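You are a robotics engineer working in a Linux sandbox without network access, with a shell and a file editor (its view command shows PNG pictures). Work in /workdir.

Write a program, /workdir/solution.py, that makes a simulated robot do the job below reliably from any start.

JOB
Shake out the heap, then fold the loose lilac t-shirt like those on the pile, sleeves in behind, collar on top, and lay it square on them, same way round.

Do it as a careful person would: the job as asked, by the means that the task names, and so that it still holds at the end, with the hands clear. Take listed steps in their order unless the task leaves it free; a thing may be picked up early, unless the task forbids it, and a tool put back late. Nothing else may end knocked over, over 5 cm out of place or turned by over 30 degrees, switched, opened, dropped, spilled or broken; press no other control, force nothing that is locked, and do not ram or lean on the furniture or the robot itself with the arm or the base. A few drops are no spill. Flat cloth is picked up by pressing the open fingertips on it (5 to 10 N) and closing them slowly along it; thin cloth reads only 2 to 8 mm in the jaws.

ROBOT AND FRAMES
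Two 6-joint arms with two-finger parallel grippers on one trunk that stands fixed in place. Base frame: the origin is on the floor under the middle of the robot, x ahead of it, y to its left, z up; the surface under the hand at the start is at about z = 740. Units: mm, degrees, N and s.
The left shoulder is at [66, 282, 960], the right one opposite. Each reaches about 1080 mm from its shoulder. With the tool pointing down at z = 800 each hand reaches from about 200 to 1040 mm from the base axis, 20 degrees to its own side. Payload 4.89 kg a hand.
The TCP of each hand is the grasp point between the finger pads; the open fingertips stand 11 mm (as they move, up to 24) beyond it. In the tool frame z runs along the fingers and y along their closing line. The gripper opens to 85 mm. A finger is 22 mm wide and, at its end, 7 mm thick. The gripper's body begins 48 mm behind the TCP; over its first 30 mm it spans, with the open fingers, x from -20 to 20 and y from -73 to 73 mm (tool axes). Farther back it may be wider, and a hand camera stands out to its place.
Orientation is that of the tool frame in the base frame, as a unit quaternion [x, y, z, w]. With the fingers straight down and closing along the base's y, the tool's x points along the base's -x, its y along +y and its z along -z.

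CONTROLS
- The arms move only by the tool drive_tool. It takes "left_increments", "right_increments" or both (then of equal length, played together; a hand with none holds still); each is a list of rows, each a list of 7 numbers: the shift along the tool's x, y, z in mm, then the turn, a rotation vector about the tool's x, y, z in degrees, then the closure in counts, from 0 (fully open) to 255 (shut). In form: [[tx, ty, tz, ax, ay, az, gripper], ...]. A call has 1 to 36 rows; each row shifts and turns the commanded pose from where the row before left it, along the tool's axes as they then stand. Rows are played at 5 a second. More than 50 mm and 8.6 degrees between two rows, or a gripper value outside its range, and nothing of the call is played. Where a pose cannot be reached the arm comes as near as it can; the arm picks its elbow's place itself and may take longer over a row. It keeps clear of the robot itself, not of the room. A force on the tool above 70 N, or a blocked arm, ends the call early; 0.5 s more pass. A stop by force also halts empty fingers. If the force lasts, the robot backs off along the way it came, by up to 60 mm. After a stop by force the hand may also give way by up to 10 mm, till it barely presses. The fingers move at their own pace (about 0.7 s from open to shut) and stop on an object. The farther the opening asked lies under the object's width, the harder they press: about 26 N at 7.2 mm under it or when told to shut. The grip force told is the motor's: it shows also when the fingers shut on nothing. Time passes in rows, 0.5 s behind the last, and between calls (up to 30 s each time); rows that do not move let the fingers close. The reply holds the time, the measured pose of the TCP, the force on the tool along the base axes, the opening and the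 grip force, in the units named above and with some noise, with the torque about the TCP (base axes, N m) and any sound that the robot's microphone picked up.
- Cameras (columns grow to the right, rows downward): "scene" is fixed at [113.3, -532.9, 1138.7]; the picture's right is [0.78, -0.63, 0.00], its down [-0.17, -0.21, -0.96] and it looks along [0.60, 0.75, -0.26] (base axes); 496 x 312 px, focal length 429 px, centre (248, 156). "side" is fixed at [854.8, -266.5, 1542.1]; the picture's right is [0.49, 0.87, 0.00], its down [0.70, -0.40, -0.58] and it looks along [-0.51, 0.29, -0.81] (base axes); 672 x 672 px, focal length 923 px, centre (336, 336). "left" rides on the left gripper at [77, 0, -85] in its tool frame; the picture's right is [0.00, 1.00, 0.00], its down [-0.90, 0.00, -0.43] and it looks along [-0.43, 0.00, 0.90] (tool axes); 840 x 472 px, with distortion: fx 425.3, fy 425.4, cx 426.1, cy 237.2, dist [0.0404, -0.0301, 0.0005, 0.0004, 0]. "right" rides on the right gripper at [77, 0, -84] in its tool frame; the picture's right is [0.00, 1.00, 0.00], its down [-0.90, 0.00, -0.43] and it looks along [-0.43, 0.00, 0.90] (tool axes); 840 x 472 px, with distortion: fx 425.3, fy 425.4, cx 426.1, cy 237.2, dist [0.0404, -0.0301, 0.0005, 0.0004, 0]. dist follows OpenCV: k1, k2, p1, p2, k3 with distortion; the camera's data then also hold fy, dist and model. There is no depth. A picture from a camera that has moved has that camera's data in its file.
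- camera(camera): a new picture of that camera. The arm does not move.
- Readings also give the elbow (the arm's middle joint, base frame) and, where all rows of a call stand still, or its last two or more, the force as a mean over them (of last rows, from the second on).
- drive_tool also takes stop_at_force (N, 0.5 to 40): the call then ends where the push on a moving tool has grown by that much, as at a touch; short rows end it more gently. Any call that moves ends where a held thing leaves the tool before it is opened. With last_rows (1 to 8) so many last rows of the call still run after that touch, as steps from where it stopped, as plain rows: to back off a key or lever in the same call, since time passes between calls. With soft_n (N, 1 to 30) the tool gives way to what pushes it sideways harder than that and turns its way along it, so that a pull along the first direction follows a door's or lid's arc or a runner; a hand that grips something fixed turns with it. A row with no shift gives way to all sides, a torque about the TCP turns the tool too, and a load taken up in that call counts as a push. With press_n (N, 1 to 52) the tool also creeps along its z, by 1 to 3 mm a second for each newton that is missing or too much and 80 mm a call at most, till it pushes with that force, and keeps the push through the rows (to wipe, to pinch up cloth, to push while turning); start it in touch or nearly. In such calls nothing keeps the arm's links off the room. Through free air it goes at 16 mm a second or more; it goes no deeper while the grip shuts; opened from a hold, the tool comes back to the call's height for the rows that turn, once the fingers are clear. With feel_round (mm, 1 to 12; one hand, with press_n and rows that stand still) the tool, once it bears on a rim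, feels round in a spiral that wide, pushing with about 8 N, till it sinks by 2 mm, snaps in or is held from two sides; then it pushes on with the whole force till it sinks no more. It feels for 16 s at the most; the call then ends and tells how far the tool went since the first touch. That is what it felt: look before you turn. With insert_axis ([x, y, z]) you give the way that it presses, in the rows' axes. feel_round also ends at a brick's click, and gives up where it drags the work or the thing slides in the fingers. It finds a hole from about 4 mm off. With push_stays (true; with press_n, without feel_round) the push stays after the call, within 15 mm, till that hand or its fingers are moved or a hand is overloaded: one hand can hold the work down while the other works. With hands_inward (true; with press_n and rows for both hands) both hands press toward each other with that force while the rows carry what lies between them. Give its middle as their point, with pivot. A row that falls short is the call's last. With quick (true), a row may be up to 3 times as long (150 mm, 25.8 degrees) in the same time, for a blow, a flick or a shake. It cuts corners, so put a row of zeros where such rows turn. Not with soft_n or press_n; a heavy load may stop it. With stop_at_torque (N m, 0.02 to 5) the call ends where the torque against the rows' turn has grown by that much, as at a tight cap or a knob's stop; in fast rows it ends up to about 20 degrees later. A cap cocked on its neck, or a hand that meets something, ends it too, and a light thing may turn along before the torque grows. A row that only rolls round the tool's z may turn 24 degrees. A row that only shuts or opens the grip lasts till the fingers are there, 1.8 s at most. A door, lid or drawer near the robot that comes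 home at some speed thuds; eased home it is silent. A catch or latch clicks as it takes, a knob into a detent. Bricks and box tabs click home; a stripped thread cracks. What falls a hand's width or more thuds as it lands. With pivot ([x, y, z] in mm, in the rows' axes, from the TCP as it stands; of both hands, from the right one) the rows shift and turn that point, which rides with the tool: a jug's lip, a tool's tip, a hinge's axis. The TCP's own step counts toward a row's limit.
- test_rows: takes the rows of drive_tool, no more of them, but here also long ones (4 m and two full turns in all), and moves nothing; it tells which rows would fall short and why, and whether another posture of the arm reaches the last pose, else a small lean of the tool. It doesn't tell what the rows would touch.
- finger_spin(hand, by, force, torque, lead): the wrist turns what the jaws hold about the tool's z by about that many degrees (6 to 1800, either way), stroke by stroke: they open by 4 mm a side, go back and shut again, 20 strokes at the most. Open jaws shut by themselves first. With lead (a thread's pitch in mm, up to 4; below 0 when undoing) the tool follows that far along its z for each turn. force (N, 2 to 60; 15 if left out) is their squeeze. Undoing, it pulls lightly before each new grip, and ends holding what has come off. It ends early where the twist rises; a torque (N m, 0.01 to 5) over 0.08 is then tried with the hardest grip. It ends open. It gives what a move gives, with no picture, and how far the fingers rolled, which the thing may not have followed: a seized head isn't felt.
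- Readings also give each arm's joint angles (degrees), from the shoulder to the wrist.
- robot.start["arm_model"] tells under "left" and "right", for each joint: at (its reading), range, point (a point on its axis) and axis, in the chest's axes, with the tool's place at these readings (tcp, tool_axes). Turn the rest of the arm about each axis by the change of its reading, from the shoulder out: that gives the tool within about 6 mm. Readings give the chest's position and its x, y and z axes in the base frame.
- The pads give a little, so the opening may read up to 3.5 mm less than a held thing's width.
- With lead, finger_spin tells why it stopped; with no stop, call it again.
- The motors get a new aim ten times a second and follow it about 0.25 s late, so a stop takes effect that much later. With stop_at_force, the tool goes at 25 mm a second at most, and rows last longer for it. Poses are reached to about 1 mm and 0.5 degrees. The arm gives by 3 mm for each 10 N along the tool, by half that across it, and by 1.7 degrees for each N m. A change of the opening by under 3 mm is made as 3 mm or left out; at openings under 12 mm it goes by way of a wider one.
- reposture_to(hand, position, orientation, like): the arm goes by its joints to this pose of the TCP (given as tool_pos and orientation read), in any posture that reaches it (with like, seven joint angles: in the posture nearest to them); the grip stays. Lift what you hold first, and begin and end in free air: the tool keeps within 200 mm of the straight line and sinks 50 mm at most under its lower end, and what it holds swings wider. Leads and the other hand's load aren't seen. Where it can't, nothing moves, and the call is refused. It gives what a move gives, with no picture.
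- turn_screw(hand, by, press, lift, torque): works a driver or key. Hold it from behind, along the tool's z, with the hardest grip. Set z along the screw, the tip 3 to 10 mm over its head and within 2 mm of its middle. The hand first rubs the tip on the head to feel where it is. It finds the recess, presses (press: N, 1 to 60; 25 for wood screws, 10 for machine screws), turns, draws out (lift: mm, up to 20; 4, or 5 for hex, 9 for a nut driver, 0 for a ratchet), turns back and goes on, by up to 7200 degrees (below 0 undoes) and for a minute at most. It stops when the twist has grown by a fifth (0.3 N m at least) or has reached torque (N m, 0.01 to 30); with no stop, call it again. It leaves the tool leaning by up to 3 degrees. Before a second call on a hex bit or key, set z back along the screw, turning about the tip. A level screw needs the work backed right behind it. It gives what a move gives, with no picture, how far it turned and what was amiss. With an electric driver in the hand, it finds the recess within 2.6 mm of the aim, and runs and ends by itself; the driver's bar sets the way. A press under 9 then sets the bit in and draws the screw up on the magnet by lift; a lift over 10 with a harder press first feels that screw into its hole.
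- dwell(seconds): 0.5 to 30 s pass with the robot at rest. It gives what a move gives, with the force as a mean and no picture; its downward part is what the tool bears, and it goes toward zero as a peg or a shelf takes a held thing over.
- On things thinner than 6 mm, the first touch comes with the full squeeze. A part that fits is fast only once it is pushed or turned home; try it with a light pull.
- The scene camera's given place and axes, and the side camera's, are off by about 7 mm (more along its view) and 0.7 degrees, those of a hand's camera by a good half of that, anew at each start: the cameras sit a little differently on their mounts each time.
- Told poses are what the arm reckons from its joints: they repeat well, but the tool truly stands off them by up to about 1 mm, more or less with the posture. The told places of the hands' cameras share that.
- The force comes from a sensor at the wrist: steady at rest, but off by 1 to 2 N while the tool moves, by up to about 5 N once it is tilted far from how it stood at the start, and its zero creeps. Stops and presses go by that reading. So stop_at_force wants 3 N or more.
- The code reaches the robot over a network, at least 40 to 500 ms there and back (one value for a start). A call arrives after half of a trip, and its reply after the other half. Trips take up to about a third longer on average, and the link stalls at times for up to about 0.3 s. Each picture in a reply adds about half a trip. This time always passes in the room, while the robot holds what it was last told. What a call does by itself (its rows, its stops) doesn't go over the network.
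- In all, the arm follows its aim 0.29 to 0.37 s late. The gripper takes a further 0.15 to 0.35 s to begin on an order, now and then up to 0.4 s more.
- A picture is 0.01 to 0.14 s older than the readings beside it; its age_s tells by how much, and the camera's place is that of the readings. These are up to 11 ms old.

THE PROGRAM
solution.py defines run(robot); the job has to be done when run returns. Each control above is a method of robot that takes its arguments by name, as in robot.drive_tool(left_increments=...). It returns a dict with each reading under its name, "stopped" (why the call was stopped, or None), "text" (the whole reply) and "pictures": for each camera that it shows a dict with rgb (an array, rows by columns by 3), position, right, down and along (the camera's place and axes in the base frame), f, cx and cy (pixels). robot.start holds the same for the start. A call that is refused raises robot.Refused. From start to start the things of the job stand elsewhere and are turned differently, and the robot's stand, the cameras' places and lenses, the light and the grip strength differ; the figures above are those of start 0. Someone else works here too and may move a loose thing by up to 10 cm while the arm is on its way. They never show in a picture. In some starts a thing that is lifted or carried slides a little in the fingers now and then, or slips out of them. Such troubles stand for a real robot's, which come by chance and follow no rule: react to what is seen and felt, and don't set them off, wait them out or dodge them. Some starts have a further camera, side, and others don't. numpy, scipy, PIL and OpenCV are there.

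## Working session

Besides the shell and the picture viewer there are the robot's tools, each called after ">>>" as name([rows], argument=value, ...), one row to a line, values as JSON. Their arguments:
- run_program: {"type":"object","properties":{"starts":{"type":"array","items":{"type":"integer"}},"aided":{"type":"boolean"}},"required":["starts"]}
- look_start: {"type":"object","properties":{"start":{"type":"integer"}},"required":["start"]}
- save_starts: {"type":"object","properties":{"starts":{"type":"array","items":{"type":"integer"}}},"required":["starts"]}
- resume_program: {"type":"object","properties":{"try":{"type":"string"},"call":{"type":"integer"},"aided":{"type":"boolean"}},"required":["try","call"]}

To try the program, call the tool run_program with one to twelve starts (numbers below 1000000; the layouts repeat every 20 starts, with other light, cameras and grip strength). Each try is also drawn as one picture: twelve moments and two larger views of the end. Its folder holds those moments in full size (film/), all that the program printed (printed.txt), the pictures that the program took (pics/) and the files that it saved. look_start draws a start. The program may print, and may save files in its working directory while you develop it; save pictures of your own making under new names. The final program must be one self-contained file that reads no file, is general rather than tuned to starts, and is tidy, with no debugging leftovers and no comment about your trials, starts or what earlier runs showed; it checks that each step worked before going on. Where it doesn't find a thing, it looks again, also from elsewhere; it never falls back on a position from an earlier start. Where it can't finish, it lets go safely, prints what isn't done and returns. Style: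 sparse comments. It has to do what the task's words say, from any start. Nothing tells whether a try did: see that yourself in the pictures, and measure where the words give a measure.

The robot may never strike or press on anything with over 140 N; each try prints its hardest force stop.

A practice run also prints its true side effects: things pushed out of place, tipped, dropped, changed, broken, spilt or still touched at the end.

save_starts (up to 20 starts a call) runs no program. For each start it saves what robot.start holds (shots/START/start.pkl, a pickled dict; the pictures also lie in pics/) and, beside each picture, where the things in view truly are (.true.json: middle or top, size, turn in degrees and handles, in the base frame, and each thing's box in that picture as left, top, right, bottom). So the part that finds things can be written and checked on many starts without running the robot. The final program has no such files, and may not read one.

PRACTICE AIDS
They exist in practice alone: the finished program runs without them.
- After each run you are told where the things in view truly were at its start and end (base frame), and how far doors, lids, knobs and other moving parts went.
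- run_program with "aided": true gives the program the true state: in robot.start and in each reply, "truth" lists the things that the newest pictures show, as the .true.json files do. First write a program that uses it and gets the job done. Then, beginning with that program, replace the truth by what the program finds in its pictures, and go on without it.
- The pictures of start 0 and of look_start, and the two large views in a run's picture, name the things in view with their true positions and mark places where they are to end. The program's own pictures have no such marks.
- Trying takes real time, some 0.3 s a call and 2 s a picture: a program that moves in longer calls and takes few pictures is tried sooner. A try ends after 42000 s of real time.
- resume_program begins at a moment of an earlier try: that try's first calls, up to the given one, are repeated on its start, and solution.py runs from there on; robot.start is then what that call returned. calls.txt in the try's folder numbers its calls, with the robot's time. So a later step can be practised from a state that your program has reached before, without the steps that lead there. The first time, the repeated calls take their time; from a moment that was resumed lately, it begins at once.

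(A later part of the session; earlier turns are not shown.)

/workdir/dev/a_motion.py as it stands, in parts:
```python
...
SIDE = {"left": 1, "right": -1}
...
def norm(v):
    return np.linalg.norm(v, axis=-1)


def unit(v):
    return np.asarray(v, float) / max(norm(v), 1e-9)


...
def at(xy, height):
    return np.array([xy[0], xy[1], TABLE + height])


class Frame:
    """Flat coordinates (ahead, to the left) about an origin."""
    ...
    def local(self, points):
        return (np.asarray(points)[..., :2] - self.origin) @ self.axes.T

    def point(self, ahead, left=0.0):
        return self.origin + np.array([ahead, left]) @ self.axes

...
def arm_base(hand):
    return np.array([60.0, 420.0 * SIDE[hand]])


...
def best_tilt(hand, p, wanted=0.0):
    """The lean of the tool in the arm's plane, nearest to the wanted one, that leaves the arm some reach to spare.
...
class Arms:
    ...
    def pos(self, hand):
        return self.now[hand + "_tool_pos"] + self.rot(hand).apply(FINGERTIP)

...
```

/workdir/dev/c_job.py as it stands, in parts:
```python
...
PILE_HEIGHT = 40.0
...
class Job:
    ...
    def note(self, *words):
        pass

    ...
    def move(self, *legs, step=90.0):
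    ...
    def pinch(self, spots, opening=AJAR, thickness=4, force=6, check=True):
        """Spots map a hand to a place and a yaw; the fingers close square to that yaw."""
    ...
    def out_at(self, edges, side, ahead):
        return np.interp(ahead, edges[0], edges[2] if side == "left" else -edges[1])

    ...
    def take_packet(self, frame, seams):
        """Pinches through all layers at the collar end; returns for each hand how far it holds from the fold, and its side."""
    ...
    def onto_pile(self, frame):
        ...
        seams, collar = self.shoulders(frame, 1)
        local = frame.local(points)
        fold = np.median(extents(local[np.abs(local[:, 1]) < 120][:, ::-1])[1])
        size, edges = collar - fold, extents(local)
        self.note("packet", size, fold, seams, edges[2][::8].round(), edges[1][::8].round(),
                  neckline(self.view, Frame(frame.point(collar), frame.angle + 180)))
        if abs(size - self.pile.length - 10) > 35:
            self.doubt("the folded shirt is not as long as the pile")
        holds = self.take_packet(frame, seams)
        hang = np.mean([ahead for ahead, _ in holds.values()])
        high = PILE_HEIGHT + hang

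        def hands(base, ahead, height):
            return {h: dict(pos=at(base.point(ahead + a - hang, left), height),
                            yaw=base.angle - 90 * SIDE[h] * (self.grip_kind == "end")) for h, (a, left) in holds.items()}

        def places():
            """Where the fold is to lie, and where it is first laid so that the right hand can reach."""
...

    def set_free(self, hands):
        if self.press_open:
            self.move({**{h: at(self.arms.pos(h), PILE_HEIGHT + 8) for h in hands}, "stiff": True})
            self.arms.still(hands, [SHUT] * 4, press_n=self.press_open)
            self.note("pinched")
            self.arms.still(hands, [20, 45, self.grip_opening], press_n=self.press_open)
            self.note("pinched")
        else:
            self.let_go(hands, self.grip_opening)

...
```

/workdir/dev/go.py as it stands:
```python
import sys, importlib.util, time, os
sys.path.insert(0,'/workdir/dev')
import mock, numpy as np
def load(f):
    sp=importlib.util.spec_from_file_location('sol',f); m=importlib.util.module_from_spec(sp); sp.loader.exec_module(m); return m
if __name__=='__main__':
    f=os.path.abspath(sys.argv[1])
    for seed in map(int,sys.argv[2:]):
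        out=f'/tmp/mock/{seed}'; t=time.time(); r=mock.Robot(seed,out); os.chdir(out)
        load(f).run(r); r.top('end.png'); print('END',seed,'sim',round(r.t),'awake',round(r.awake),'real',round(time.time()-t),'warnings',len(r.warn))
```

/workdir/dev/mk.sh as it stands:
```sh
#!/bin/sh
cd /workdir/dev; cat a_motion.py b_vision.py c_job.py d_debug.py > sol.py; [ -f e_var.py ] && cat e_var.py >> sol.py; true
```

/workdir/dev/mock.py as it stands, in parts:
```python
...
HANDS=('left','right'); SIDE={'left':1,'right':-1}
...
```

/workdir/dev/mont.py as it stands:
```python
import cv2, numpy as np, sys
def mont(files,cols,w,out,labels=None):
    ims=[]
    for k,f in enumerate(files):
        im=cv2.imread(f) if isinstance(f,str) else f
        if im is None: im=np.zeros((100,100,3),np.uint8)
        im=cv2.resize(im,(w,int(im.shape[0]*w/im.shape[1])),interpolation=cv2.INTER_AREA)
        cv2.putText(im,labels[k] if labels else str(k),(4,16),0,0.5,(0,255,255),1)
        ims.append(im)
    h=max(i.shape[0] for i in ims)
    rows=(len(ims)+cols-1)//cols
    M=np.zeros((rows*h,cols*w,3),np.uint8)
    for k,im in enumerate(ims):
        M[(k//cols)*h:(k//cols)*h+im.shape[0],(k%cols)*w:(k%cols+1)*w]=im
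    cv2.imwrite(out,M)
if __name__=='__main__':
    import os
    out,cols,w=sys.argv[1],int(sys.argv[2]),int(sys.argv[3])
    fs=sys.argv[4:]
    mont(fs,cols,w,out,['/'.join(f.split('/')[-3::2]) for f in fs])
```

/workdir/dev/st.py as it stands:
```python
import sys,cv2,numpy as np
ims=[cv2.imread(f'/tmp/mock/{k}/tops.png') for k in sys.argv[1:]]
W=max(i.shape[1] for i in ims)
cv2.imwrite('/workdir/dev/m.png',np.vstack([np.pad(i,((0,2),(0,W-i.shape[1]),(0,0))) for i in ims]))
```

```bash
cd /workdir/dev; cat > e_var.py <<'E'
VARIANTS = {9085: dict(longer=6, grip_opening=85, grip_inset=42, press_open=3, repinch=8),
            7746: dict(longer=0, grip_opening=62, grip_inset=30, press_open=3, final_sweep=20),
            8763: dict(longer=6, grip_opening=72, grip_inset=34, drop=18, repinch=4, flip_sweep=0),
            8114: dict(longer=6, grip_opening=85, grip_inset=42, drop=45, final_sweep=22),
            8415: dict(longer=6, grip_kind='side', grip_inset=56, grip_opening=56, drop=25, press_open=3, final_sweep=20),
            9015: dict(longer=-4, grip_opening=72, grip_inset=32, drop=30, press_open=3, repinch=4, flip_sweep=0)}
CAP, REAL_CAP = 235, 11000
E
./mk.sh; (O=a python3 g1.py 0 1 > /tmp/a.txt 2>&1 &  O=b python3 g1.py 7 1 > /tmp/b.txt 2>&1; wait); (O=c python3 g1.py 16 1 > /tmp/c.txt 2>&1 &  O=d python3 g1.py 12 1 > /tmp/d.txt 2>&1; wait); cut -c1-200 /tmp/[abcd].txt | grep -v "shift\|scene"; python3 st.py a b c d
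```

```text
pile [497. 445.] -3.0000000000000004 -107.0
key 9085 {'longer': 6, 'grip_opening': 85, 'grip_inset': 42, 'press_open': 3, 'repinch': 8}
16 t20 r10 hem hold 438 | truth [[295, 131, 742], [295, -345, 742], [805, 245, 742], [805, -459, 742]] neck [976.0, -107.0, 742.0] open 0 top 742.0
21 t32 r16 flat [270.4 -30.1] 0.298 661 0.00209 [ 79. 207. 278. 280. 246. 228. 229. 231. 233. 234. 236. 240.] [ -81. -207. -276. -266. -242. -229. -229. -231. -233. -234. -236. -238.]
33 t48 r20 half 16 [149.2 137.7] [ 85. 165. 164. 162. 162. 162. 159. 159. 157. 156. 152. 146.] [ -73. -193. -262. -260. -232. -217. -217. -215. -215. -216. -216. -218.]
45 t65 r25 strip left 272 4.38 [ 56. 137. 139. 139. 141. 141. 137. 137. 133. 134. 134. 132.] [ 34. -142. -140. -140. -139. -139. -139. -137. -135. -133. -131. -112.]
53 t76 r30 across 653 34 453 503 | l [ 355. 92. 1114.] gap 3.2 grip 26 F [ 0.1 -1.2 -0.7] r [ 358. -128. 1114.] gap 3.2 grip 26 F [-0.4 0.2 -1.1]
59 t85 r35 packet 343 4.91 {l:[339.9 112.6] r:[ 341. -115.7]} [120. 146. 145. 145. 142. 145. 126. 116.] [ -87. -144. -146. -145. -144. -140. -135. -128.] 0.053
67 t96 r40 lifted left 292 104 48.3 222 0
68 t96 r41 lifted right 297 -116 49 198 0
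71 t102 r48 hanging {l:[246 104] r:[250 -116]} [-24. -8.] 0 | l [ 306. 559. 1079.] gap 3.2 grip 26 F [-0.6 -1. -1.1] r [ 300. 340. 1078.] gap 3.2 grip 26 F [-0.4 0.7 -0.6]
   !! call 73 arms near each other 53 53
79 t115 r60 inspect | truth [[507, 488, 781], [542, 376, 790], [529, 493, 787], [450, 330, 805]] neck [561.0, 403.0, 792.0] open 0 top 827.2209896730076 corners None centre None
96 t141 r72 inspect | truth [[575, 492, 787], [600, 365, 787], [589, 501, 781], [503, 341, 809]] neck [618.0, 397.0, 786.0] open 0 top 830.8096135231665 corners None centre None
END 0 sim 142 awake 62 real 72 warnings 1
pile [581. 535.] 2.0 -60
key 9015 {'longer': -4, 'grip_opening': 72, 'grip_inset': 32, 'drop': 30, 'press_open': 3, 'repinch': 4, 'flip_sweep': 0}
17 t22 r11 hem hold 470 | truth [[345, 178, 742], [345, -298, 742], [855, 292, 742], [855, -412, 742]] neck [1026.0, -60.0, 742.0] open 0 top 742.0
22 t33 r18 flat [318. -13.] 0 660 0.00163 [ 80. 206. 278. 268. 244. 230. 232. 232. 234. 234. 236. 238.] [ -80. -206. -276. -268. -244. -230. -230. -232. -232. -234. -236. -236.]
33 t49 r22 half 14.2 [140.9 145.9] [ 86. 152. 154. 156. 158. 158. 158. 158. 160. 158. 148. 132.] [ -72. -194. -264. -260. -234. -216. -218. -218. -218. -218. -218. -218.]
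44 t64 r26 strip left 290 2.53 [ 71. 131. 134. 134. 134. 135. 133. 136. 136. 134. 123. 105.] [ -91. -133. -134. -134. -134. -135. -135. -136. -134. -134. -123. -105.]
52 t75 r31 across 653 33 465 490 | l [ 396. 92. 1101.] gap 3.2 grip 26 F [ 0.3 -0.3 -0.4] r [ 408. -120. 1101.] gap 3.2 grip 26 F [ 0.3 0.5 -0.5]
57 t83 r35 packet 326 -1.1 {l:[313.8 115.8] r:[ 325.8 -115.6]} [ 84. 147. 149. 149. 142. 140. 132.] [ -56. -145. -149. -148. -142. -139. -133.] 0.0411
65 t93 r40 lifted left 291 105 19.1 190 0
66 t93 r41 lifted right 296 -121 30.1 195 0
69 t99 r47 hanging {l:[274 105] r:[268 -121]} [-14. -2.] 16 | l [ 373. 620. 1101.] gap 3.2 grip 26 F [-0.2 -1.2 -1.2] r [ 378. 393. 1101.] gap 3.2 grip 26 F [ 0.5 1.3 -0.5]
81 t119 r66 inspect | truth [[669, 644, 789], [518, 618, 789], [574, 534, 781], [580, 388, 777]] neck [704.0, 529.0, 781.0] open 0 top 828.686701752763 corners None centre None
98 t144 r77 inspect | truth [[699, 642, 795], [552, 626, 789], [609, 540, 781], [611, 390, 779]] neck [735.0, 527.0, 790.0] open 0 top 823.8944457251313 corners None centre None
END 7 sim 145 awake 67 real 78 warnings 0
pile [711. 471.] 8.0 -81.0
key 9270 None
16 t20 r11 hem hold 438 | truth [[445, 157, 742], [445, -319, 742], [955, 271, 742], [955, -433, 742]] neck [1126.0, -81.0, 742.0] open 0 top 742.0
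21 t32 r17 flat [393.7 -26.1] 0.222 644 0.00215 [ 79. 205. 275. 280. 246. 228. 230. 229. 231. 233. 235. 239.] [ -79. -205. -275. -282. -248. -228. -228. -231. -231. -233. -233. -237.]
33 t48 r22 half 22 [135.5 129.1] [ 93. 155. 157. 156. 156. 156. 156. 155. 153. 153. 147. 141.] [ -65. -187. -255. -266. -230. -208. -208. -209. -209. -211. -211. -213.]
45 t65 r26 strip right 248 3.35 [ 78. 139. 140. 139. 138. 138. 137. 138. 139. 138. 134. -71.] [ -82. -135. -138. -139. -140. -142. -141. -138. -137. -136. -136. -99.]
53 t75 r31 across 648 39.5 453 495 | l [ 481. 96. 1104.] gap 3.2 grip 26 F [ 0.5 -0.4 -1.3] r [ 483. -134. 1104.] gap 3.2 grip 26 F [-0.2 0.9 -0.9]
59 t84 r36 packet 324 -3.09 {l:[317.5 125.9] r:[ 322.6 -120.1]} [ 68. 162. 158. 156. 152. 147. 143.] [ -68. -135. -155. -159. -157. -143. -133.] 0.0232
67 t95 r42 lifted left 289 123 53 190 0
68 t95 r42 lifted right 289 -122 42.2 193 0
71 t101 r50 hanging {l:[238 123] r:[249 -122]} [0. 0.] 48 | l [ 460. 528. 1073.] gap 3.2 grip 26 F [ 0. -0.1 -0.4] r [ 505. 286. 1073.] gap 3.2 grip 26 F [-0. 0.9 -0.6]
79 t114 r63 inspect | truth [[720, 576, 782], [734, 364, 796], [662, 556, 794], [658, 433, 785]] neck [774.0, 488.0, 803.0] open 0 top 835.2426530155052 corners None centre None
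END 16 sim 114 awake 53 real 63 warnings 0
pile [652. 387.] 1.0 -165.0
key 8415 {'longer': 6, 'grip_kind': 'side', 'grip_inset': 56, 'grip_opening': 56, 'drop': 25, 'press_open': 3, 'final_sweep': 20}
17 t21 r12 hem hold 470 | truth [[345, 73, 742], [345, -403, 742], [855, 187, 742], [855, -517, 742]] neck [1026.0, -165.0, 742.0] open 0 top 742.0
22 t33 r19 flat [318. -85.] 0 656 0.000748 [ 78. 204. 274. 268. 244. 228. 228. 230. 232. 234. 234. 236.] [ -82. -204. -276. -266. -246. -228. -230. -232. -232. -232. -234. -208.]
34 t50 r23 half 18 [154.2 137.5] [ 84. 174. 170. 170. 168. 168. 166. 164. 160. 156. 152. 24.] [ -74. -192. -262. -260. -234. -214. -214. -214. -214. -214. -214. -214.]
46 t67 r29 strip right 332 4.34 [ 52. 134. 136. 136. 137. 137. 137. 135. 133. 130. 126. -58.] [-104. -136. -136. -136. -138. -138. -137. -135. -131. -131. -129. -130.]
54 t78 r33 across 650 32.2 437 490 | l [ 396. 37. 1114.] gap 3.2 grip 26 F [ 0.7 -0.8 -0.7] r [ 410. -185. 1114.] gap 3.2 grip 26 F [0.5 0.4 0. ]
60 t87 r38 packet 340 6.37 {l:[309.7 119.9] r:[ 348.3 -122.1]} [112. 155. 159. 161. 159. 150. 138. -28.] [ 19. -145. -160. -162. -158. -150. -138. -129.] 0.0506
68 t96 r43 lifted left 261 121 77.4 288 127
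69 t96 r44 lifted right 299 -135 116 410 71
79 t109 r51 lifted left 232 128 48.4 358 126
80 t109 r52 lifted right 270 -130 87.1 389 76
83 t114 r59 hanging {l:[185 128] r:[185 -130]} [0. 0.] 0 | l [ 450. 502. 1016.] gap 3.2 grip 26 F [ 0.5 -8.9 -1.2] r [ 457. 244. 1016.] gap 3.2 grip 26 F [-0.7 9.3 -1.3]
91 t127 r73 inspect | truth [[651, 468, 824], [683, 325, 804], [659, 423, 789], [612, 360, 793]] neck [664.0, 338.0, 781.0] open 0 top 841.1691346931882 corners None centre None
96 t137 r74 inspect | truth [[651, 468, 824], [683, 325, 804], [659, 423, 789], [612, 360, 793]] neck [664.0, 338.0, 781.0] open 0 top 841.1691346931882 corners None centre None
END 12 sim 138 awake 60 real 74 warnings 0
```

View /workdir/dev/m.png

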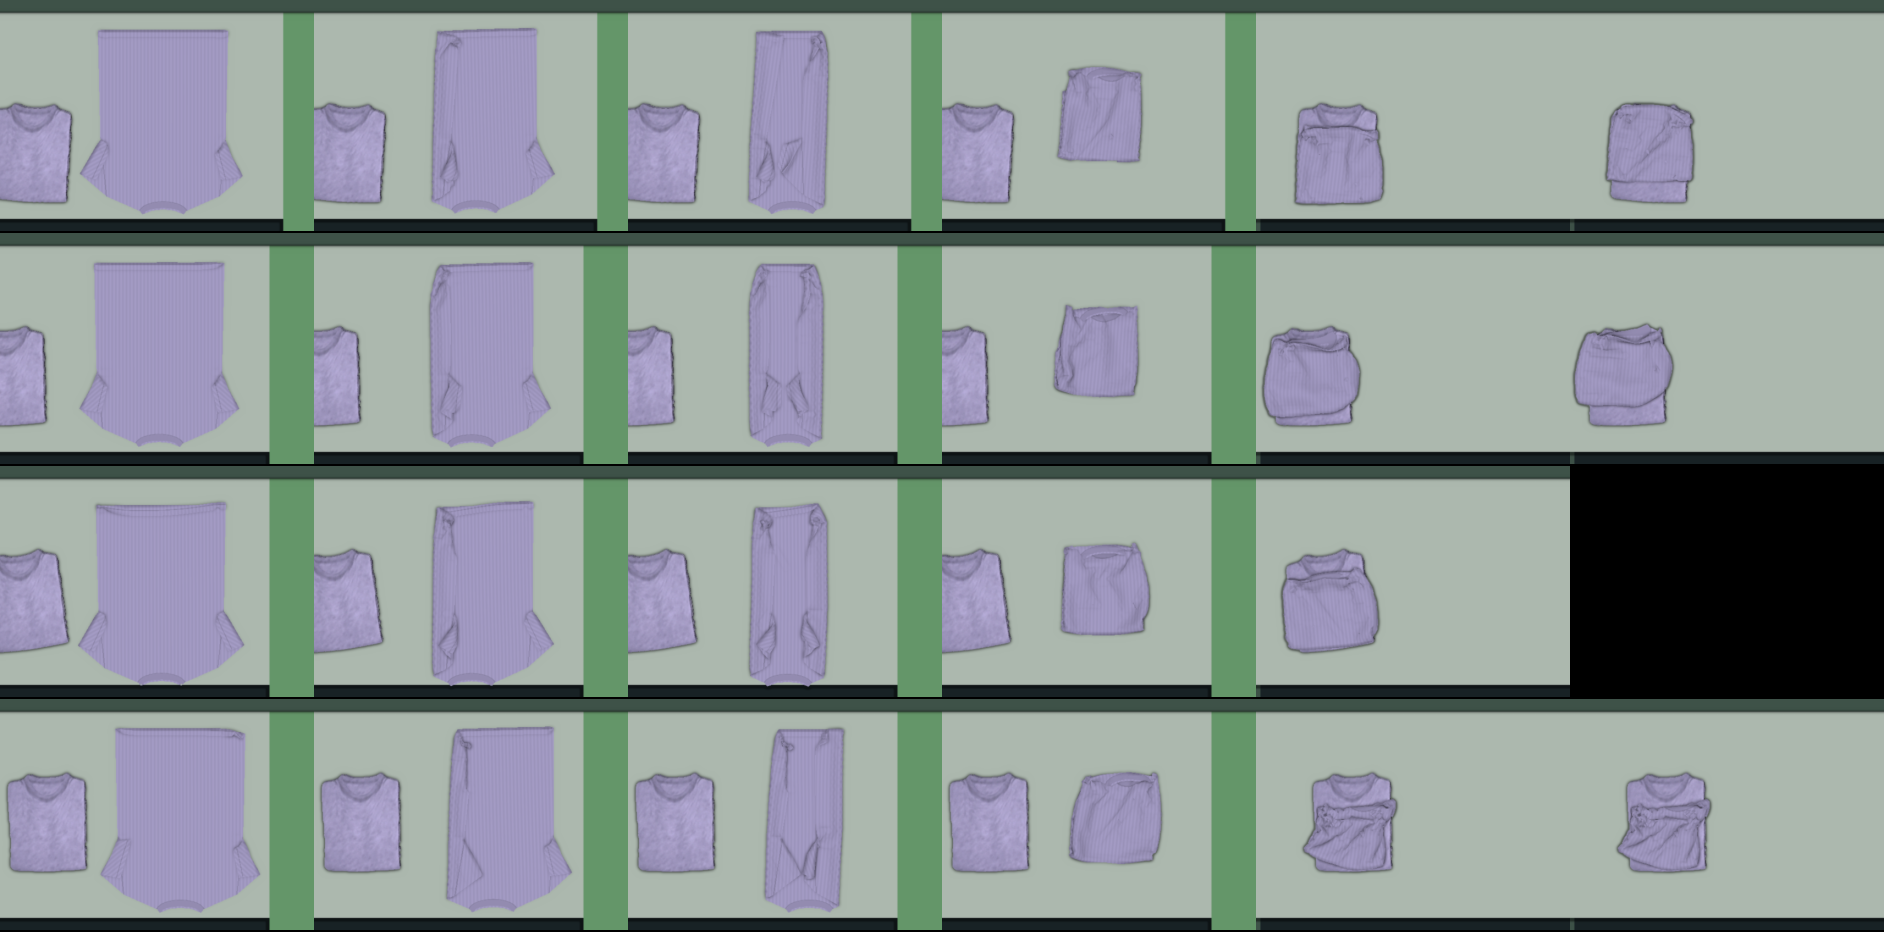

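```bash
cd /workdir/runs; for s in 0 1 4 7 13 16; do echo "== $s"; tail -9 007_start$s/printed.txt | cut -c1-170; ls 007_start$s/pics/*.png | tail -12 | xargs -n1 basename | tr '\n' ' '; echo; done
```

```text
== 0
94 t222 r5514 across -16.8 682 284 220 | l [905. 78. 747.] gap 4.8 F [0.6 0.2 1.2] r [ 905. -142. 750.] gap 2.4 F [0. 1.1 2.3]
99 t231 r5721 survey 744 | truth [[306, 16, 767], [335, -122, 749], [353, -63, 756], [394, 92, 753]] neck [269.0, -37.0, 742.0] open 0.27 top 797.0
99 t231 r5721 packet -358 [ 81. 130. 132. 135. 136. 135. 140. 141.] [ -81. -119. -138. -133. -134. -135. -138. -142.] 0
101 t234 r5728 shift left [4. 2.]
102 t234 r5730 shift right [ 2. -4.]
104 t238 r5778 pressed | l [291. 70. 754.] gap 56.4 F [ 0.8 -0.5 0.6] r [ 290. -149. 754.] gap 56.4 F [0.2 1.6 1. ]
105 t245 r5966 pinched | l [290. 71. 755.] gap 2.0 F [ 1.3 -0.3 0.5] r [ 290. -149. 755.] gap 2.8 F [0.7 1.9 1.7]
106 t251 r6103 hanging 318 219 0 | l [ 305. 565. 1136.] gap 1.6 F [ 1. -0.7 -0.5] r [ 295. 346. 1136.] gap 2.8 F [ 0.5 0.9 -0.9]
111 t260 r6307 inspect | truth [[639, 525, 781], [466, 420, 781], [442, 334, 780], [225, 410, 684]] neck [509.0, 319.0, 802.0] open 0.26 top 839.0
100_right.png 101_left.png 110_left.png 111_right.png 113_left.png 114_right.png 124_left.png 125_right.png 127_left.png 128_right.png 134_scene.png 138_left.png 
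== 1
102 t251 r5952 taut 788 2.3
108 t266 r6259 survey 732 | truth [[342, 101, 762], [590, -207, 742], [310, -667, 763], [748, -194, 741]] neck [605.0, -538.0, 742.0] open 0.62 top 775.0
108 t266 r6260 corners [(None [ 322. -688.] 108 0.0) (None [ 563. -604.] 133 0.0) (None [ 666. -495.] 132 0.0) (sleeve [ 747. -179.] 98 1.4) (None [ 617. -148.] 110 0.0) 
110 t270 r6268 shift left [10. 2.]
111 t270 r6270 shift right [6. 6.]
113 t274 r6312 pressed | l [ 742. -188. 743.] gap 46.4 F [-0.5 0.4 1.4] r [ 333. -663. 765.] gap 46.4 F [-0.1 0.7 0.7]
114 t281 r6453 pinched | l [ 741. -188. 744.] gap 2.7 F [-0.1 0.9 2.2] r [ 333. -663. 766.] gap 0.0 F [-0.6 0.8 0.6]
114 t281 r6453 setback the fingers caught no cloth | l [ 741. -188. 744.] gap 2.7 F [-0.1 0.9 2.2] r [ 333. -663. 766.] gap 0.0 F [-0.6 0.8 0.6]
Not done
093_left.png 094_right.png 097_left.png 098_right.png 106_left.png 107_right.png 110_right.png 119_left.png 135_left.png 136_right.png 139_left.png 140_right.png 
== 4
109 t270 r6885 survey 748 | truth [[927, 31, 759], [907, -95, 764], [354, -66, 765], [352, -1, 752]] neck [267.0, -65.0, 744.0] open 0.54 top 777.0
109 t270 r6885 strip {l:[337.1 142.8] r:[325.1 143.1]} [ 78. 135. 137. 136. 141. 142. 142. 141. 140. 141.] [ -90. -133. -134. -139. -141. -142. -141. -140. -138. -139.]
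111 t273 r6892 shift left [ 6. -4.]
112 t273 r6894 shift right [ 0. -8.]
114 t276 r6926 pressed | l [921. 74. 746.] gap 50.0 F [-0.2 -0.4 2.3] r [ 913. -152. 745.] gap 50.0 F [0.4 0.9 0.1]
115 t279 r6971 pinched | l [921. 74. 746.] gap 2.4 F [-1.2 -0.8 2. ] r [ 913. -152. 746.] gap 2.4 F [0.3 0.4 0.5]
115 t279 r6971 across -8.7 680 287 226 | l [921. 74. 746.] gap 2.4 F [-1.2 -0.8 2. ] r [ 913. -152. 746.] gap 2.4 F [0.3 0.4 0.5]
120 t287 r7146 survey 748 | truth [[336, -11, 763], [366, -133, 750], [366, -63, 759], [367, 5, 749]] neck [282.0, -59.0, 742.0] open 0.28 top 790.0
QUIT
116_left.png 117_right.png 125_left.png 126_right.png 129_right.png 130_left.png 138_left.png 139_right.png 141_left.png 142_right.png 150_left.png 151_right.png 
== 7
140 t316 r6803 hem hold 468 | truth [[614, 177, 1515], [602, -314, 1510], [625, -306, 947], [644, 165, 955]] neck [594.0, -55.0, 858.0] open 0.09 top 1522.0
146 t328 r6963 survey 748 | truth [[982, 213, 742], [975, -262, 742], [415, -300, 741], [405, 246, 741]] neck [320.0, -23.0, 742.0] open 0.92 top 770.0
146 t328 r6963 flat [312.4 -27. ] -0.398 664 [1. 0.2] 0.014 [ 86. 236. 307. 283. 260. 242. 240. 239. 239. 240. 242. 247.] [ -76. -216. -309. -289. -270. -240. -240. -239.
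148 t332 r6970 shift left [-4. 0.]
149 t332 r6972 shift right [2. 2.]
151 t336 r7000 pressed | l [952. 199. 741.] gap 46.5 F [ 0.7 -0.5 -0.2] r [427. 268. 748.] gap 46.5 F [ 0.4 -2.6 1.5]
152 t347 r7200 pinched | l [951. 199. 743.] gap 5.5 F [ 0. -0.7 2.7] r [428. 268. 750.] gap 4.4 F [ 0.6 -2.7 3.3]
157 t356 r7354 survey 748 | truth [[975, 61, 757], [975, -243, 742], [422, -296, 741], [408, -22, 757]] neck [317.0, -20.0, 742.0] open 0.71 top 780.0
QUIT
142_right.png 159_left.png 160_right.png 162_left.png 163_right.png 173_scene.png 177_left.png 178_right.png 180_left.png 181_right.png 190_left.png 191_right.png 
== 13
95 t223 r5602 across 439 459 322 229 | l [ 330. 71. 1112.] gap 4.2 F [-0.3 -0.6 -0.9] r [ 336. -158. 1112.] gap 4.9 F [-0.1 0. 0.6]
100 t231 r5780 survey 746 | truth [[740, 21, 750], [735, -115, 752], [655, -126, 756], [608, 55, 749]] neck [756.0, -1.0, 750.0] open 0.28 top 787.0
100 t231 r5780 packet 346 [147. 147. 146. 147. 148. 146. 145. -28.] [ -94. -149. -146. -147. -148. -146. -145. -74.] 0.0756
102 t234 r5787 shift left [ 6. 10.]
103 t234 r5789 shift right [4. 0.]
105 t238 r5833 pressed | l [745. 86. 752.] gap 56.2 F [-0.5 -0.7 -0.1] r [ 749. -158. 755.] gap 55.9 F [ 0.1 -0.3 0.8]
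106 t245 r6024 pinched | l [744. 86. 753.] gap 7.6 F [ 0.1 -0.6 0.4] r [ 749. -158. 755.] gap 5.7 F [-0.2 -0.5 1. ]
107 t251 r6194 hanging 311 245 0 | l [ 332. 615. 1132.] gap 4.2 F [ 0.4 -0.5 -1.5] r [ 323. 381. 1131.] gap 3.4 F [ 0.5 -0.7 0.3]
112 t257 r6316 inspect | truth [[543, 279, 748], [428, 206, 757], [383, 392, 794], [453, 592, 797]] neck [270.0, 538.0, 790.0] open 0.35 top 843.0
101_left.png 109_left.png 110_right.png 113_left.png 114_right.png 121_left.png 126_left.png 127_right.png 129_left.png 130_right.png 136_scene.png 140_left.png 
== 16
55 t113 r2406 shift right [-8. -2.]
57 t116 r2438 pressed | l [ 507. 470. 1320.] gap 85.2 F [ 0.5 -0.2 -0.5] r [ 739. -420. 773.] gap 64.4 F [0.2 1. 1. ]
58 t124 r2638 pinched | l [ 507. 470. 1320.] gap 85.2 F [ 0.5 0. -0.6] r [ 739. -420. 773.] gap 2.7 F [0.4 0.7 0.9]
62 t137 r2956 trail [ 638.4 -221.4] 616 | truth [[661, -385, 747], [699, -573, 853], [722, -465, 749], [565, -330, 741]] neck [711.0, -354.0, 742.0] open 0.18 top 1068.0
68 t150 r3213 pressed | l [ 540. 420. 1191.] gap 85.2 F [ 0.1 0. -0.2] r [ 641. -241. 746.] gap 46.4 F [0.5 0.2 0.7]
69 t160 r3538 pinched | l [ 540. 420. 1191.] gap 85.2 F [ 0. -0.4 -0.1] r [ 641. -241. 746.] gap 4.4 F [1. 0.5 1.1]
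   STOP 70 stopped in row 15 (right hand): the held thing left the tool; the commanded pose is now the measured one
70 t164 r3660 setback the shirt slipped out of the fingers | l [ 538. 421. 1190.] gap 85.2 F [ 0.2 -0.2 -0.1] r [ 664. -64. 1690.] gap 0.0 F [-0.3 -0.5 0.2]
Not done
015_right.png 023_left.png 024_right.png 027_right.png 039_left.png 040_right.png 042_right.png 052_left.png 067_left.png 068_right.png 070_right.png 080_left.png 
```

```bash
cd /workdir/runs; python3 ../dev/mont.py ../dev/m.png 3 660 007_start13/pics/110_right.png 007_start13/pics/121_left.png 007_start13/pics/127_right.png 007_start13/pics/129_left.png 007_start13/pics/136_scene.png 007_start13/pics/140_left.png 007_start0/pics/125_right.png 007_start0/pics/134_scene.png 007_start0/pics/138_left.png; ls 007_start13/film
```

```text
00_0s.png
01_20s.png
02_45s.png
03_58s.png
04_77s.png
05_97s.png
06_115s.png
07_138s.png
08_167s.png
09_195s.png
10_231s.png
11_257s.png
```

View /workdir/dev/m.png

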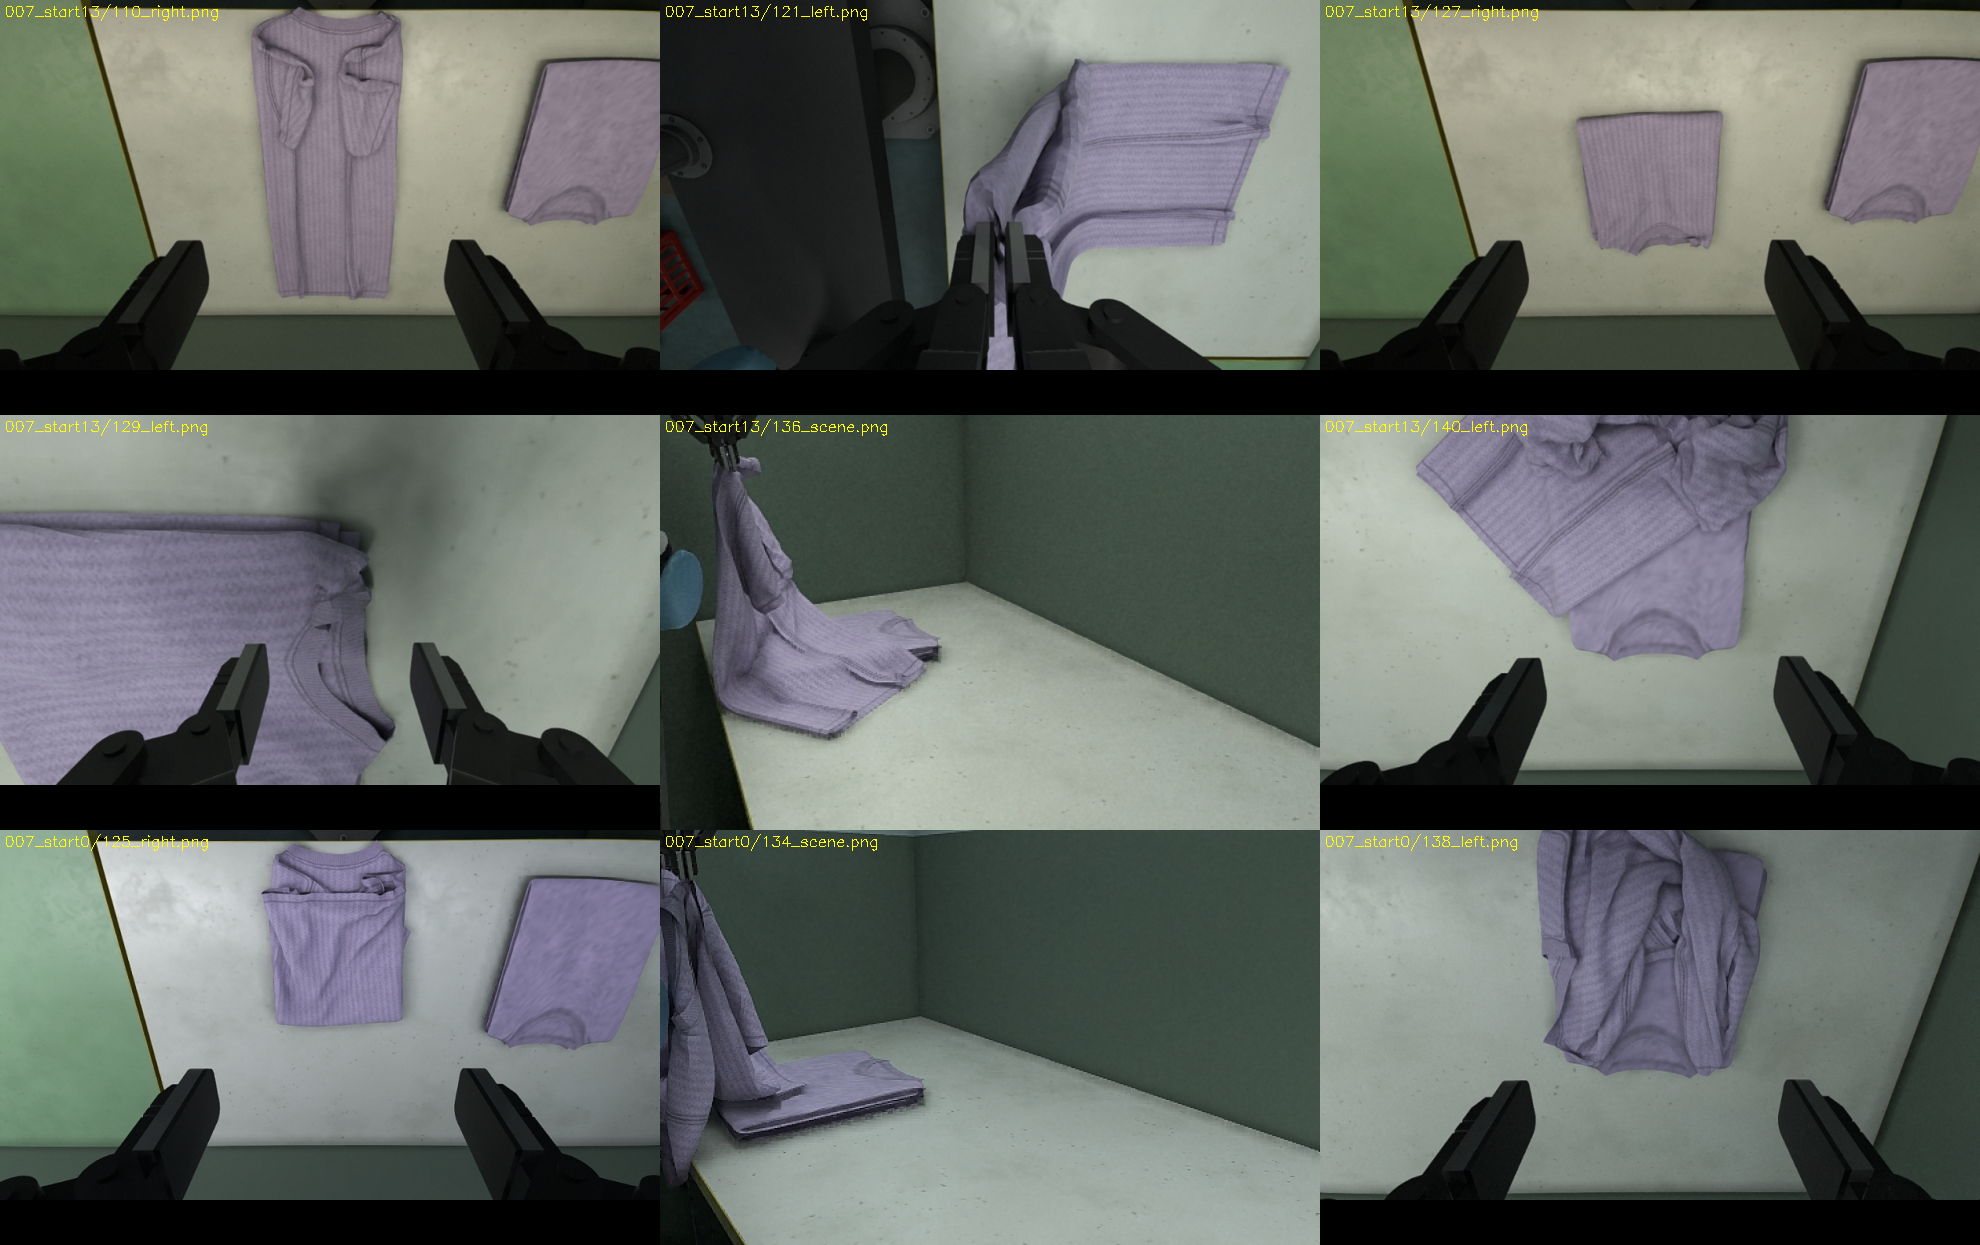

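```bash
cd /workdir/dev; python3 - <<'E'
f='c_job.py'; s=open(f).read()
def rep(a,b,n=1):
    global s
    assert s.count(a)==n,(a,s.count(a))
    s=s.replace(a,b)
rep('''        holds = self.take_packet(frame, seams)
''','''        if self.grip_kind == "fold":
            return self.by_fold(frame, fold, size, edges)
        holds = self.take_packet(frame, seams)
''')
rep('''    def set_free(self, hands):
''','''    def by_fold(self, frame, fold, size, edges):
        self.pinch({h: (frame.point(fold + 12, SIDE[h] * (self.out_at(edges, h, fold + 50) - 24)), frame.angle - 90 * SIDE[h])
                    for h in HANDS}, self.grip_opening, thickness=10, force=7)
        sides = {h: frame.local(self.arms.pos(h))[1] for h in HANDS}
        hang = size - 30
        high, land = PILE_HEIGHT + hang, size + 25

        def hands(base, ahead, height):
            return {h: dict(pos=at(base.point(ahead, left), height), yaw=base.angle - 90 * SIDE[h]) for h, left in sides.items()}

        goal = first = Frame(self.pile.frame.point((self.pile.length - size) / 2), self.pile.frame.angle)
        while best_tilt("right", hands(first, land, high)["right"]["pos"])[1] < 6:
            first = Frame(first.origin - 4 * unit(goal.point(land) - arm_base("right")), goal.angle)
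        self.move(hands(frame, fold + 25, 60), hands(frame, fold + hang * 0.6, hang * 0.7), hands(frame, fold + hang * 0.85, high + 35),
                  {**hands(first, land - 15, high + 35), "rows": 15}, step=45)
        self.note("hanging", norm(goal.origin - first.origin))
        self.move({**hands(first, land, high + 8), "rows": 3}, hands(first, land - 45, high - 25), hands(goal, 28 + hang * 0.45, PILE_HEIGHT + hang * 0.5),
                  hands(goal, 75, PILE_HEIGHT + 48), hands(goal, 26, PILE_HEIGHT + 16), step=40)
        self.note("scene")
        self.set_free(HANDS)

    def set_free(self, hands):
''')
open(f,'w').write(s)
E
cat > e_var.py <<'E'
VARIANTS = {9085: dict(longer=6, grip_opening=85, grip_inset=42, press_open=3, repinch=8),
            7746: dict(longer=6, grip_kind='fold', grip_opening=46),
            8763: dict(longer=6, grip_kind='fold', grip_opening=46, press_open=3, flip_sweep=0),
            8114: dict(longer=0, grip_opening=66, grip_inset=30, drop=40, final_sweep=22),
            8415: dict(longer=0, grip_kind='side', grip_inset=50, grip_opening=50, drop=25, press_open=3, final_sweep=20, flip_sweep=0),
            9015: dict(longer=-6, grip_opening=56, grip_inset=22, drop=25, press_open=3, repinch=4)}
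CAP, REAL_CAP = 235, 11000
E
./mk.sh; (O=a python3 g1.py 5 1 > /tmp/a.txt 2>&1 &  O=b python3 g1.py 9 1 > /tmp/b.txt 2>&1; wait); (O=c python3 g1.py 2 1 grip_kind=\"fold\" grip_opening=46 > /tmp/c.txt 2>&1 &  O=d python3 g1.py 16 1 grip_kind=\"fold\" grip_opening=46 > /tmp/d.txt 2>&1; wait); cut -c1-200 /tmp/[abcd].txt | grep -v "shift\|scene\|half\|strip\|hem hold\|flat"; python3 st.py a b c d
```

```text
pile [484. 405.] 5.0 -147.0
key 7746 {'longer': 6, 'grip_kind': 'fold', 'grip_opening': 46}
54 t77 r36 across 652 41 463 509 | l [ 359. 36. 1107.] gap 3.2 grip 26 F [ 0.3 -0.4 -0.5] r [ 348. -198. 1107.] gap 3.2 grip 26 F [ 0.3 0.4 -0.7]
60 t86 r41 packet 328 -4.65 {l:[308.8 129.9] r:[ 316.8 -128.2]} [112. 170. 174. 170. 163. 153. 139.] [ -98. -164. -171. -175. -165. -151. -140.] 0.0242
67 t100 r50 hanging 0 | l [ 635. 560. 1114.] gap 3.2 grip 26 F [-0.1 -0.6 -0.9] r [ 664. 284. 1114.] gap 3.2 grip 26 F [ 1.1 1. -1.2]
73 t109 r57 inspect | truth [[528, 479, 795], [524, 249, 775], [548, 530, 797], [508, 347, 795]] neck [604.0, 435.0, 785.0] open 0 top 821.5332021510607 corners None centre None
END 5 sim 110 awake 49 real 57 warnings 0
pile [531. 342.] -13.0 -210.0
key 8763 {'longer': 6, 'grip_kind': 'fold', 'grip_opening': 46, 'press_open': 3, 'flip_sweep': 0}
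51 t73 r34 across 642 40.1 438 485 | l [ 350. -34. 1104.] gap 3.2 grip 26 F [ 0.4 -0.1 -0.3] r [ 352. -278. 1104.] gap 3.2 grip 26 F [-0.2 0.9 -0.9]
56 t81 r39 packet 331 4.88 {l:[324.3 123.5] r:[ 340.1 -120.3]} [ 85. 154. 151. 151. 148. 147. 138. -119.] [ -57. -146. -151. -152. -149. -143. -138. -133.] 0.0408
63 t95 r49 hanging 0 | l [ 717. 432. 1116.] gap 3.2 grip 26 F [ 0. 0. -0.9] r [ 663. 187. 1117.] gap 3.2 grip 26 F [ 0.8 0.3 -0.9]
71 t108 r60 inspect | truth [[543, 418, 785], [533, 237, 807], [500, 409, 787], [581, 287, 781]] neck [700.0, 273.0, 780.0] open 0 top 832.6126796943017 corners None centre None
END 9 sim 108 awake 50 real 60 warnings 0
pile [636. 452.] 14.0 -100.0
key 8267 None
54 t77 r35 across 653 33.2 443 482 | l [ 409. 64. 1108.] gap 3.2 grip 26 F [-0. -0.4 -0.3] r [ 414. -160. 1109.] gap 3.2 grip 26 F [0.4 0.3 0.1]
60 t86 r40 packet 327 11 {l:[325.1 118.8] r:[ 336.2 -116.1]} [ 82. 159. 153. 151. 154. 142. 126.] [ -44. -134. -156. -158. -151. -141. -127.] 0.0434
67 t100 r51 hanging 28 | l [ 733. 604. 1111.] gap 3.2 grip 26 F [ 0.2 0. -0.4] r [ 795. 367. 1112.] gap 3.2 grip 26 F [ 2.1 4.1 -0.4]
73 t109 r58 inspect | truth [[610, 529, 781], [705, 408, 799], [620, 547, 801], [650, 449, 785]] neck [795.0, 476.0, 781.0] open 0 top 824.1576380726565 corners None centre None
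END 2 sim 109 awake 48 real 59 warnings 0
pile [711. 471.] 8.0 -81.0
key 9270 None
53 t75 r33 across 648 39.5 453 495 | l [ 481. 96. 1104.] gap 3.2 grip 26 F [ 0.5 -0.4 -1.3] r [ 483. -134. 1104.] gap 3.2 grip 26 F [-0.2 0.9 -0.9]
59 t84 r39 packet 324 -3.09 {l:[317.5 125.9] r:[ 322.6 -120.1]} [ 68. 162. 158. 156. 152. 147. 143.] [ -68. -135. -155. -159. -157. -143. -133.] 0.0232
66 t99 r49 hanging 72 | l [ 797. 582. 1108.] gap 3.2 grip 26 F [ 0.6 -1.2 -0.6] r [ 835. 332. 1109.] gap 3.2 grip 26 F [ 2.3 4.4 -0. ]
72 t107 r57 inspect | truth [[681, 583, 793], [736, 361, 800], [653, 577, 798], [770, 363, 811]] neck [868.0, 465.0, 781.0] open 0 top 832.7098054938366 corners None centre None
END 16 sim 108 awake 47 real 57 warnings 0
```

View /workdir/dev/m.png

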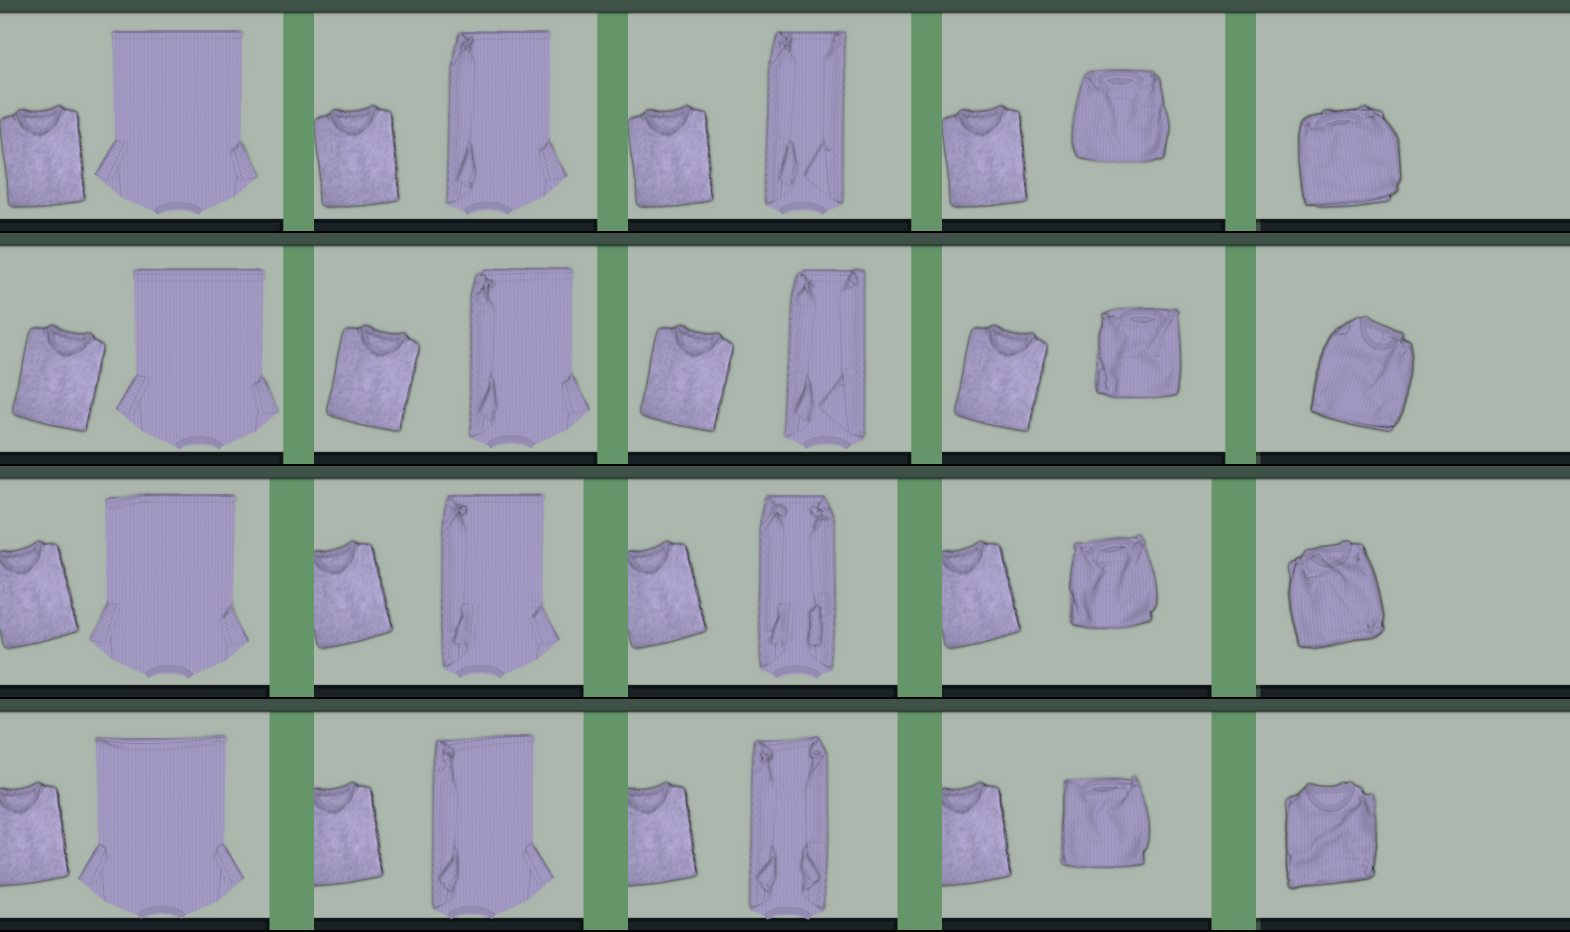

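```bash
cd /workdir/dev; cat > e_var.py <<'E'
VARIANTS = {9085: dict(longer=6, grip_opening=85, grip_inset=42, press_open=3, repinch=8),
            7746: dict(longer=6, grip_kind='fold', grip_opening=46),
            8763: dict(longer=6, grip_kind='fold', grip_opening=52, press_open=3, flip_sweep=0),
            8114: dict(longer=0, grip_opening=66, grip_inset=30, drop=35, final_sweep=22),
            8415: dict(longer=-6, grip_opening=58, grip_inset=24, drop=22, press_open=3, flip_sweep=0),
            9015: dict(longer=6, grip_kind='fold', grip_opening=40)}
CAP, REAL_CAP = 235, 11000
E
./mk.sh; cp sol.py ../solution.py; cp c_job.py c_job_013.py
```

```text
(no output)
```

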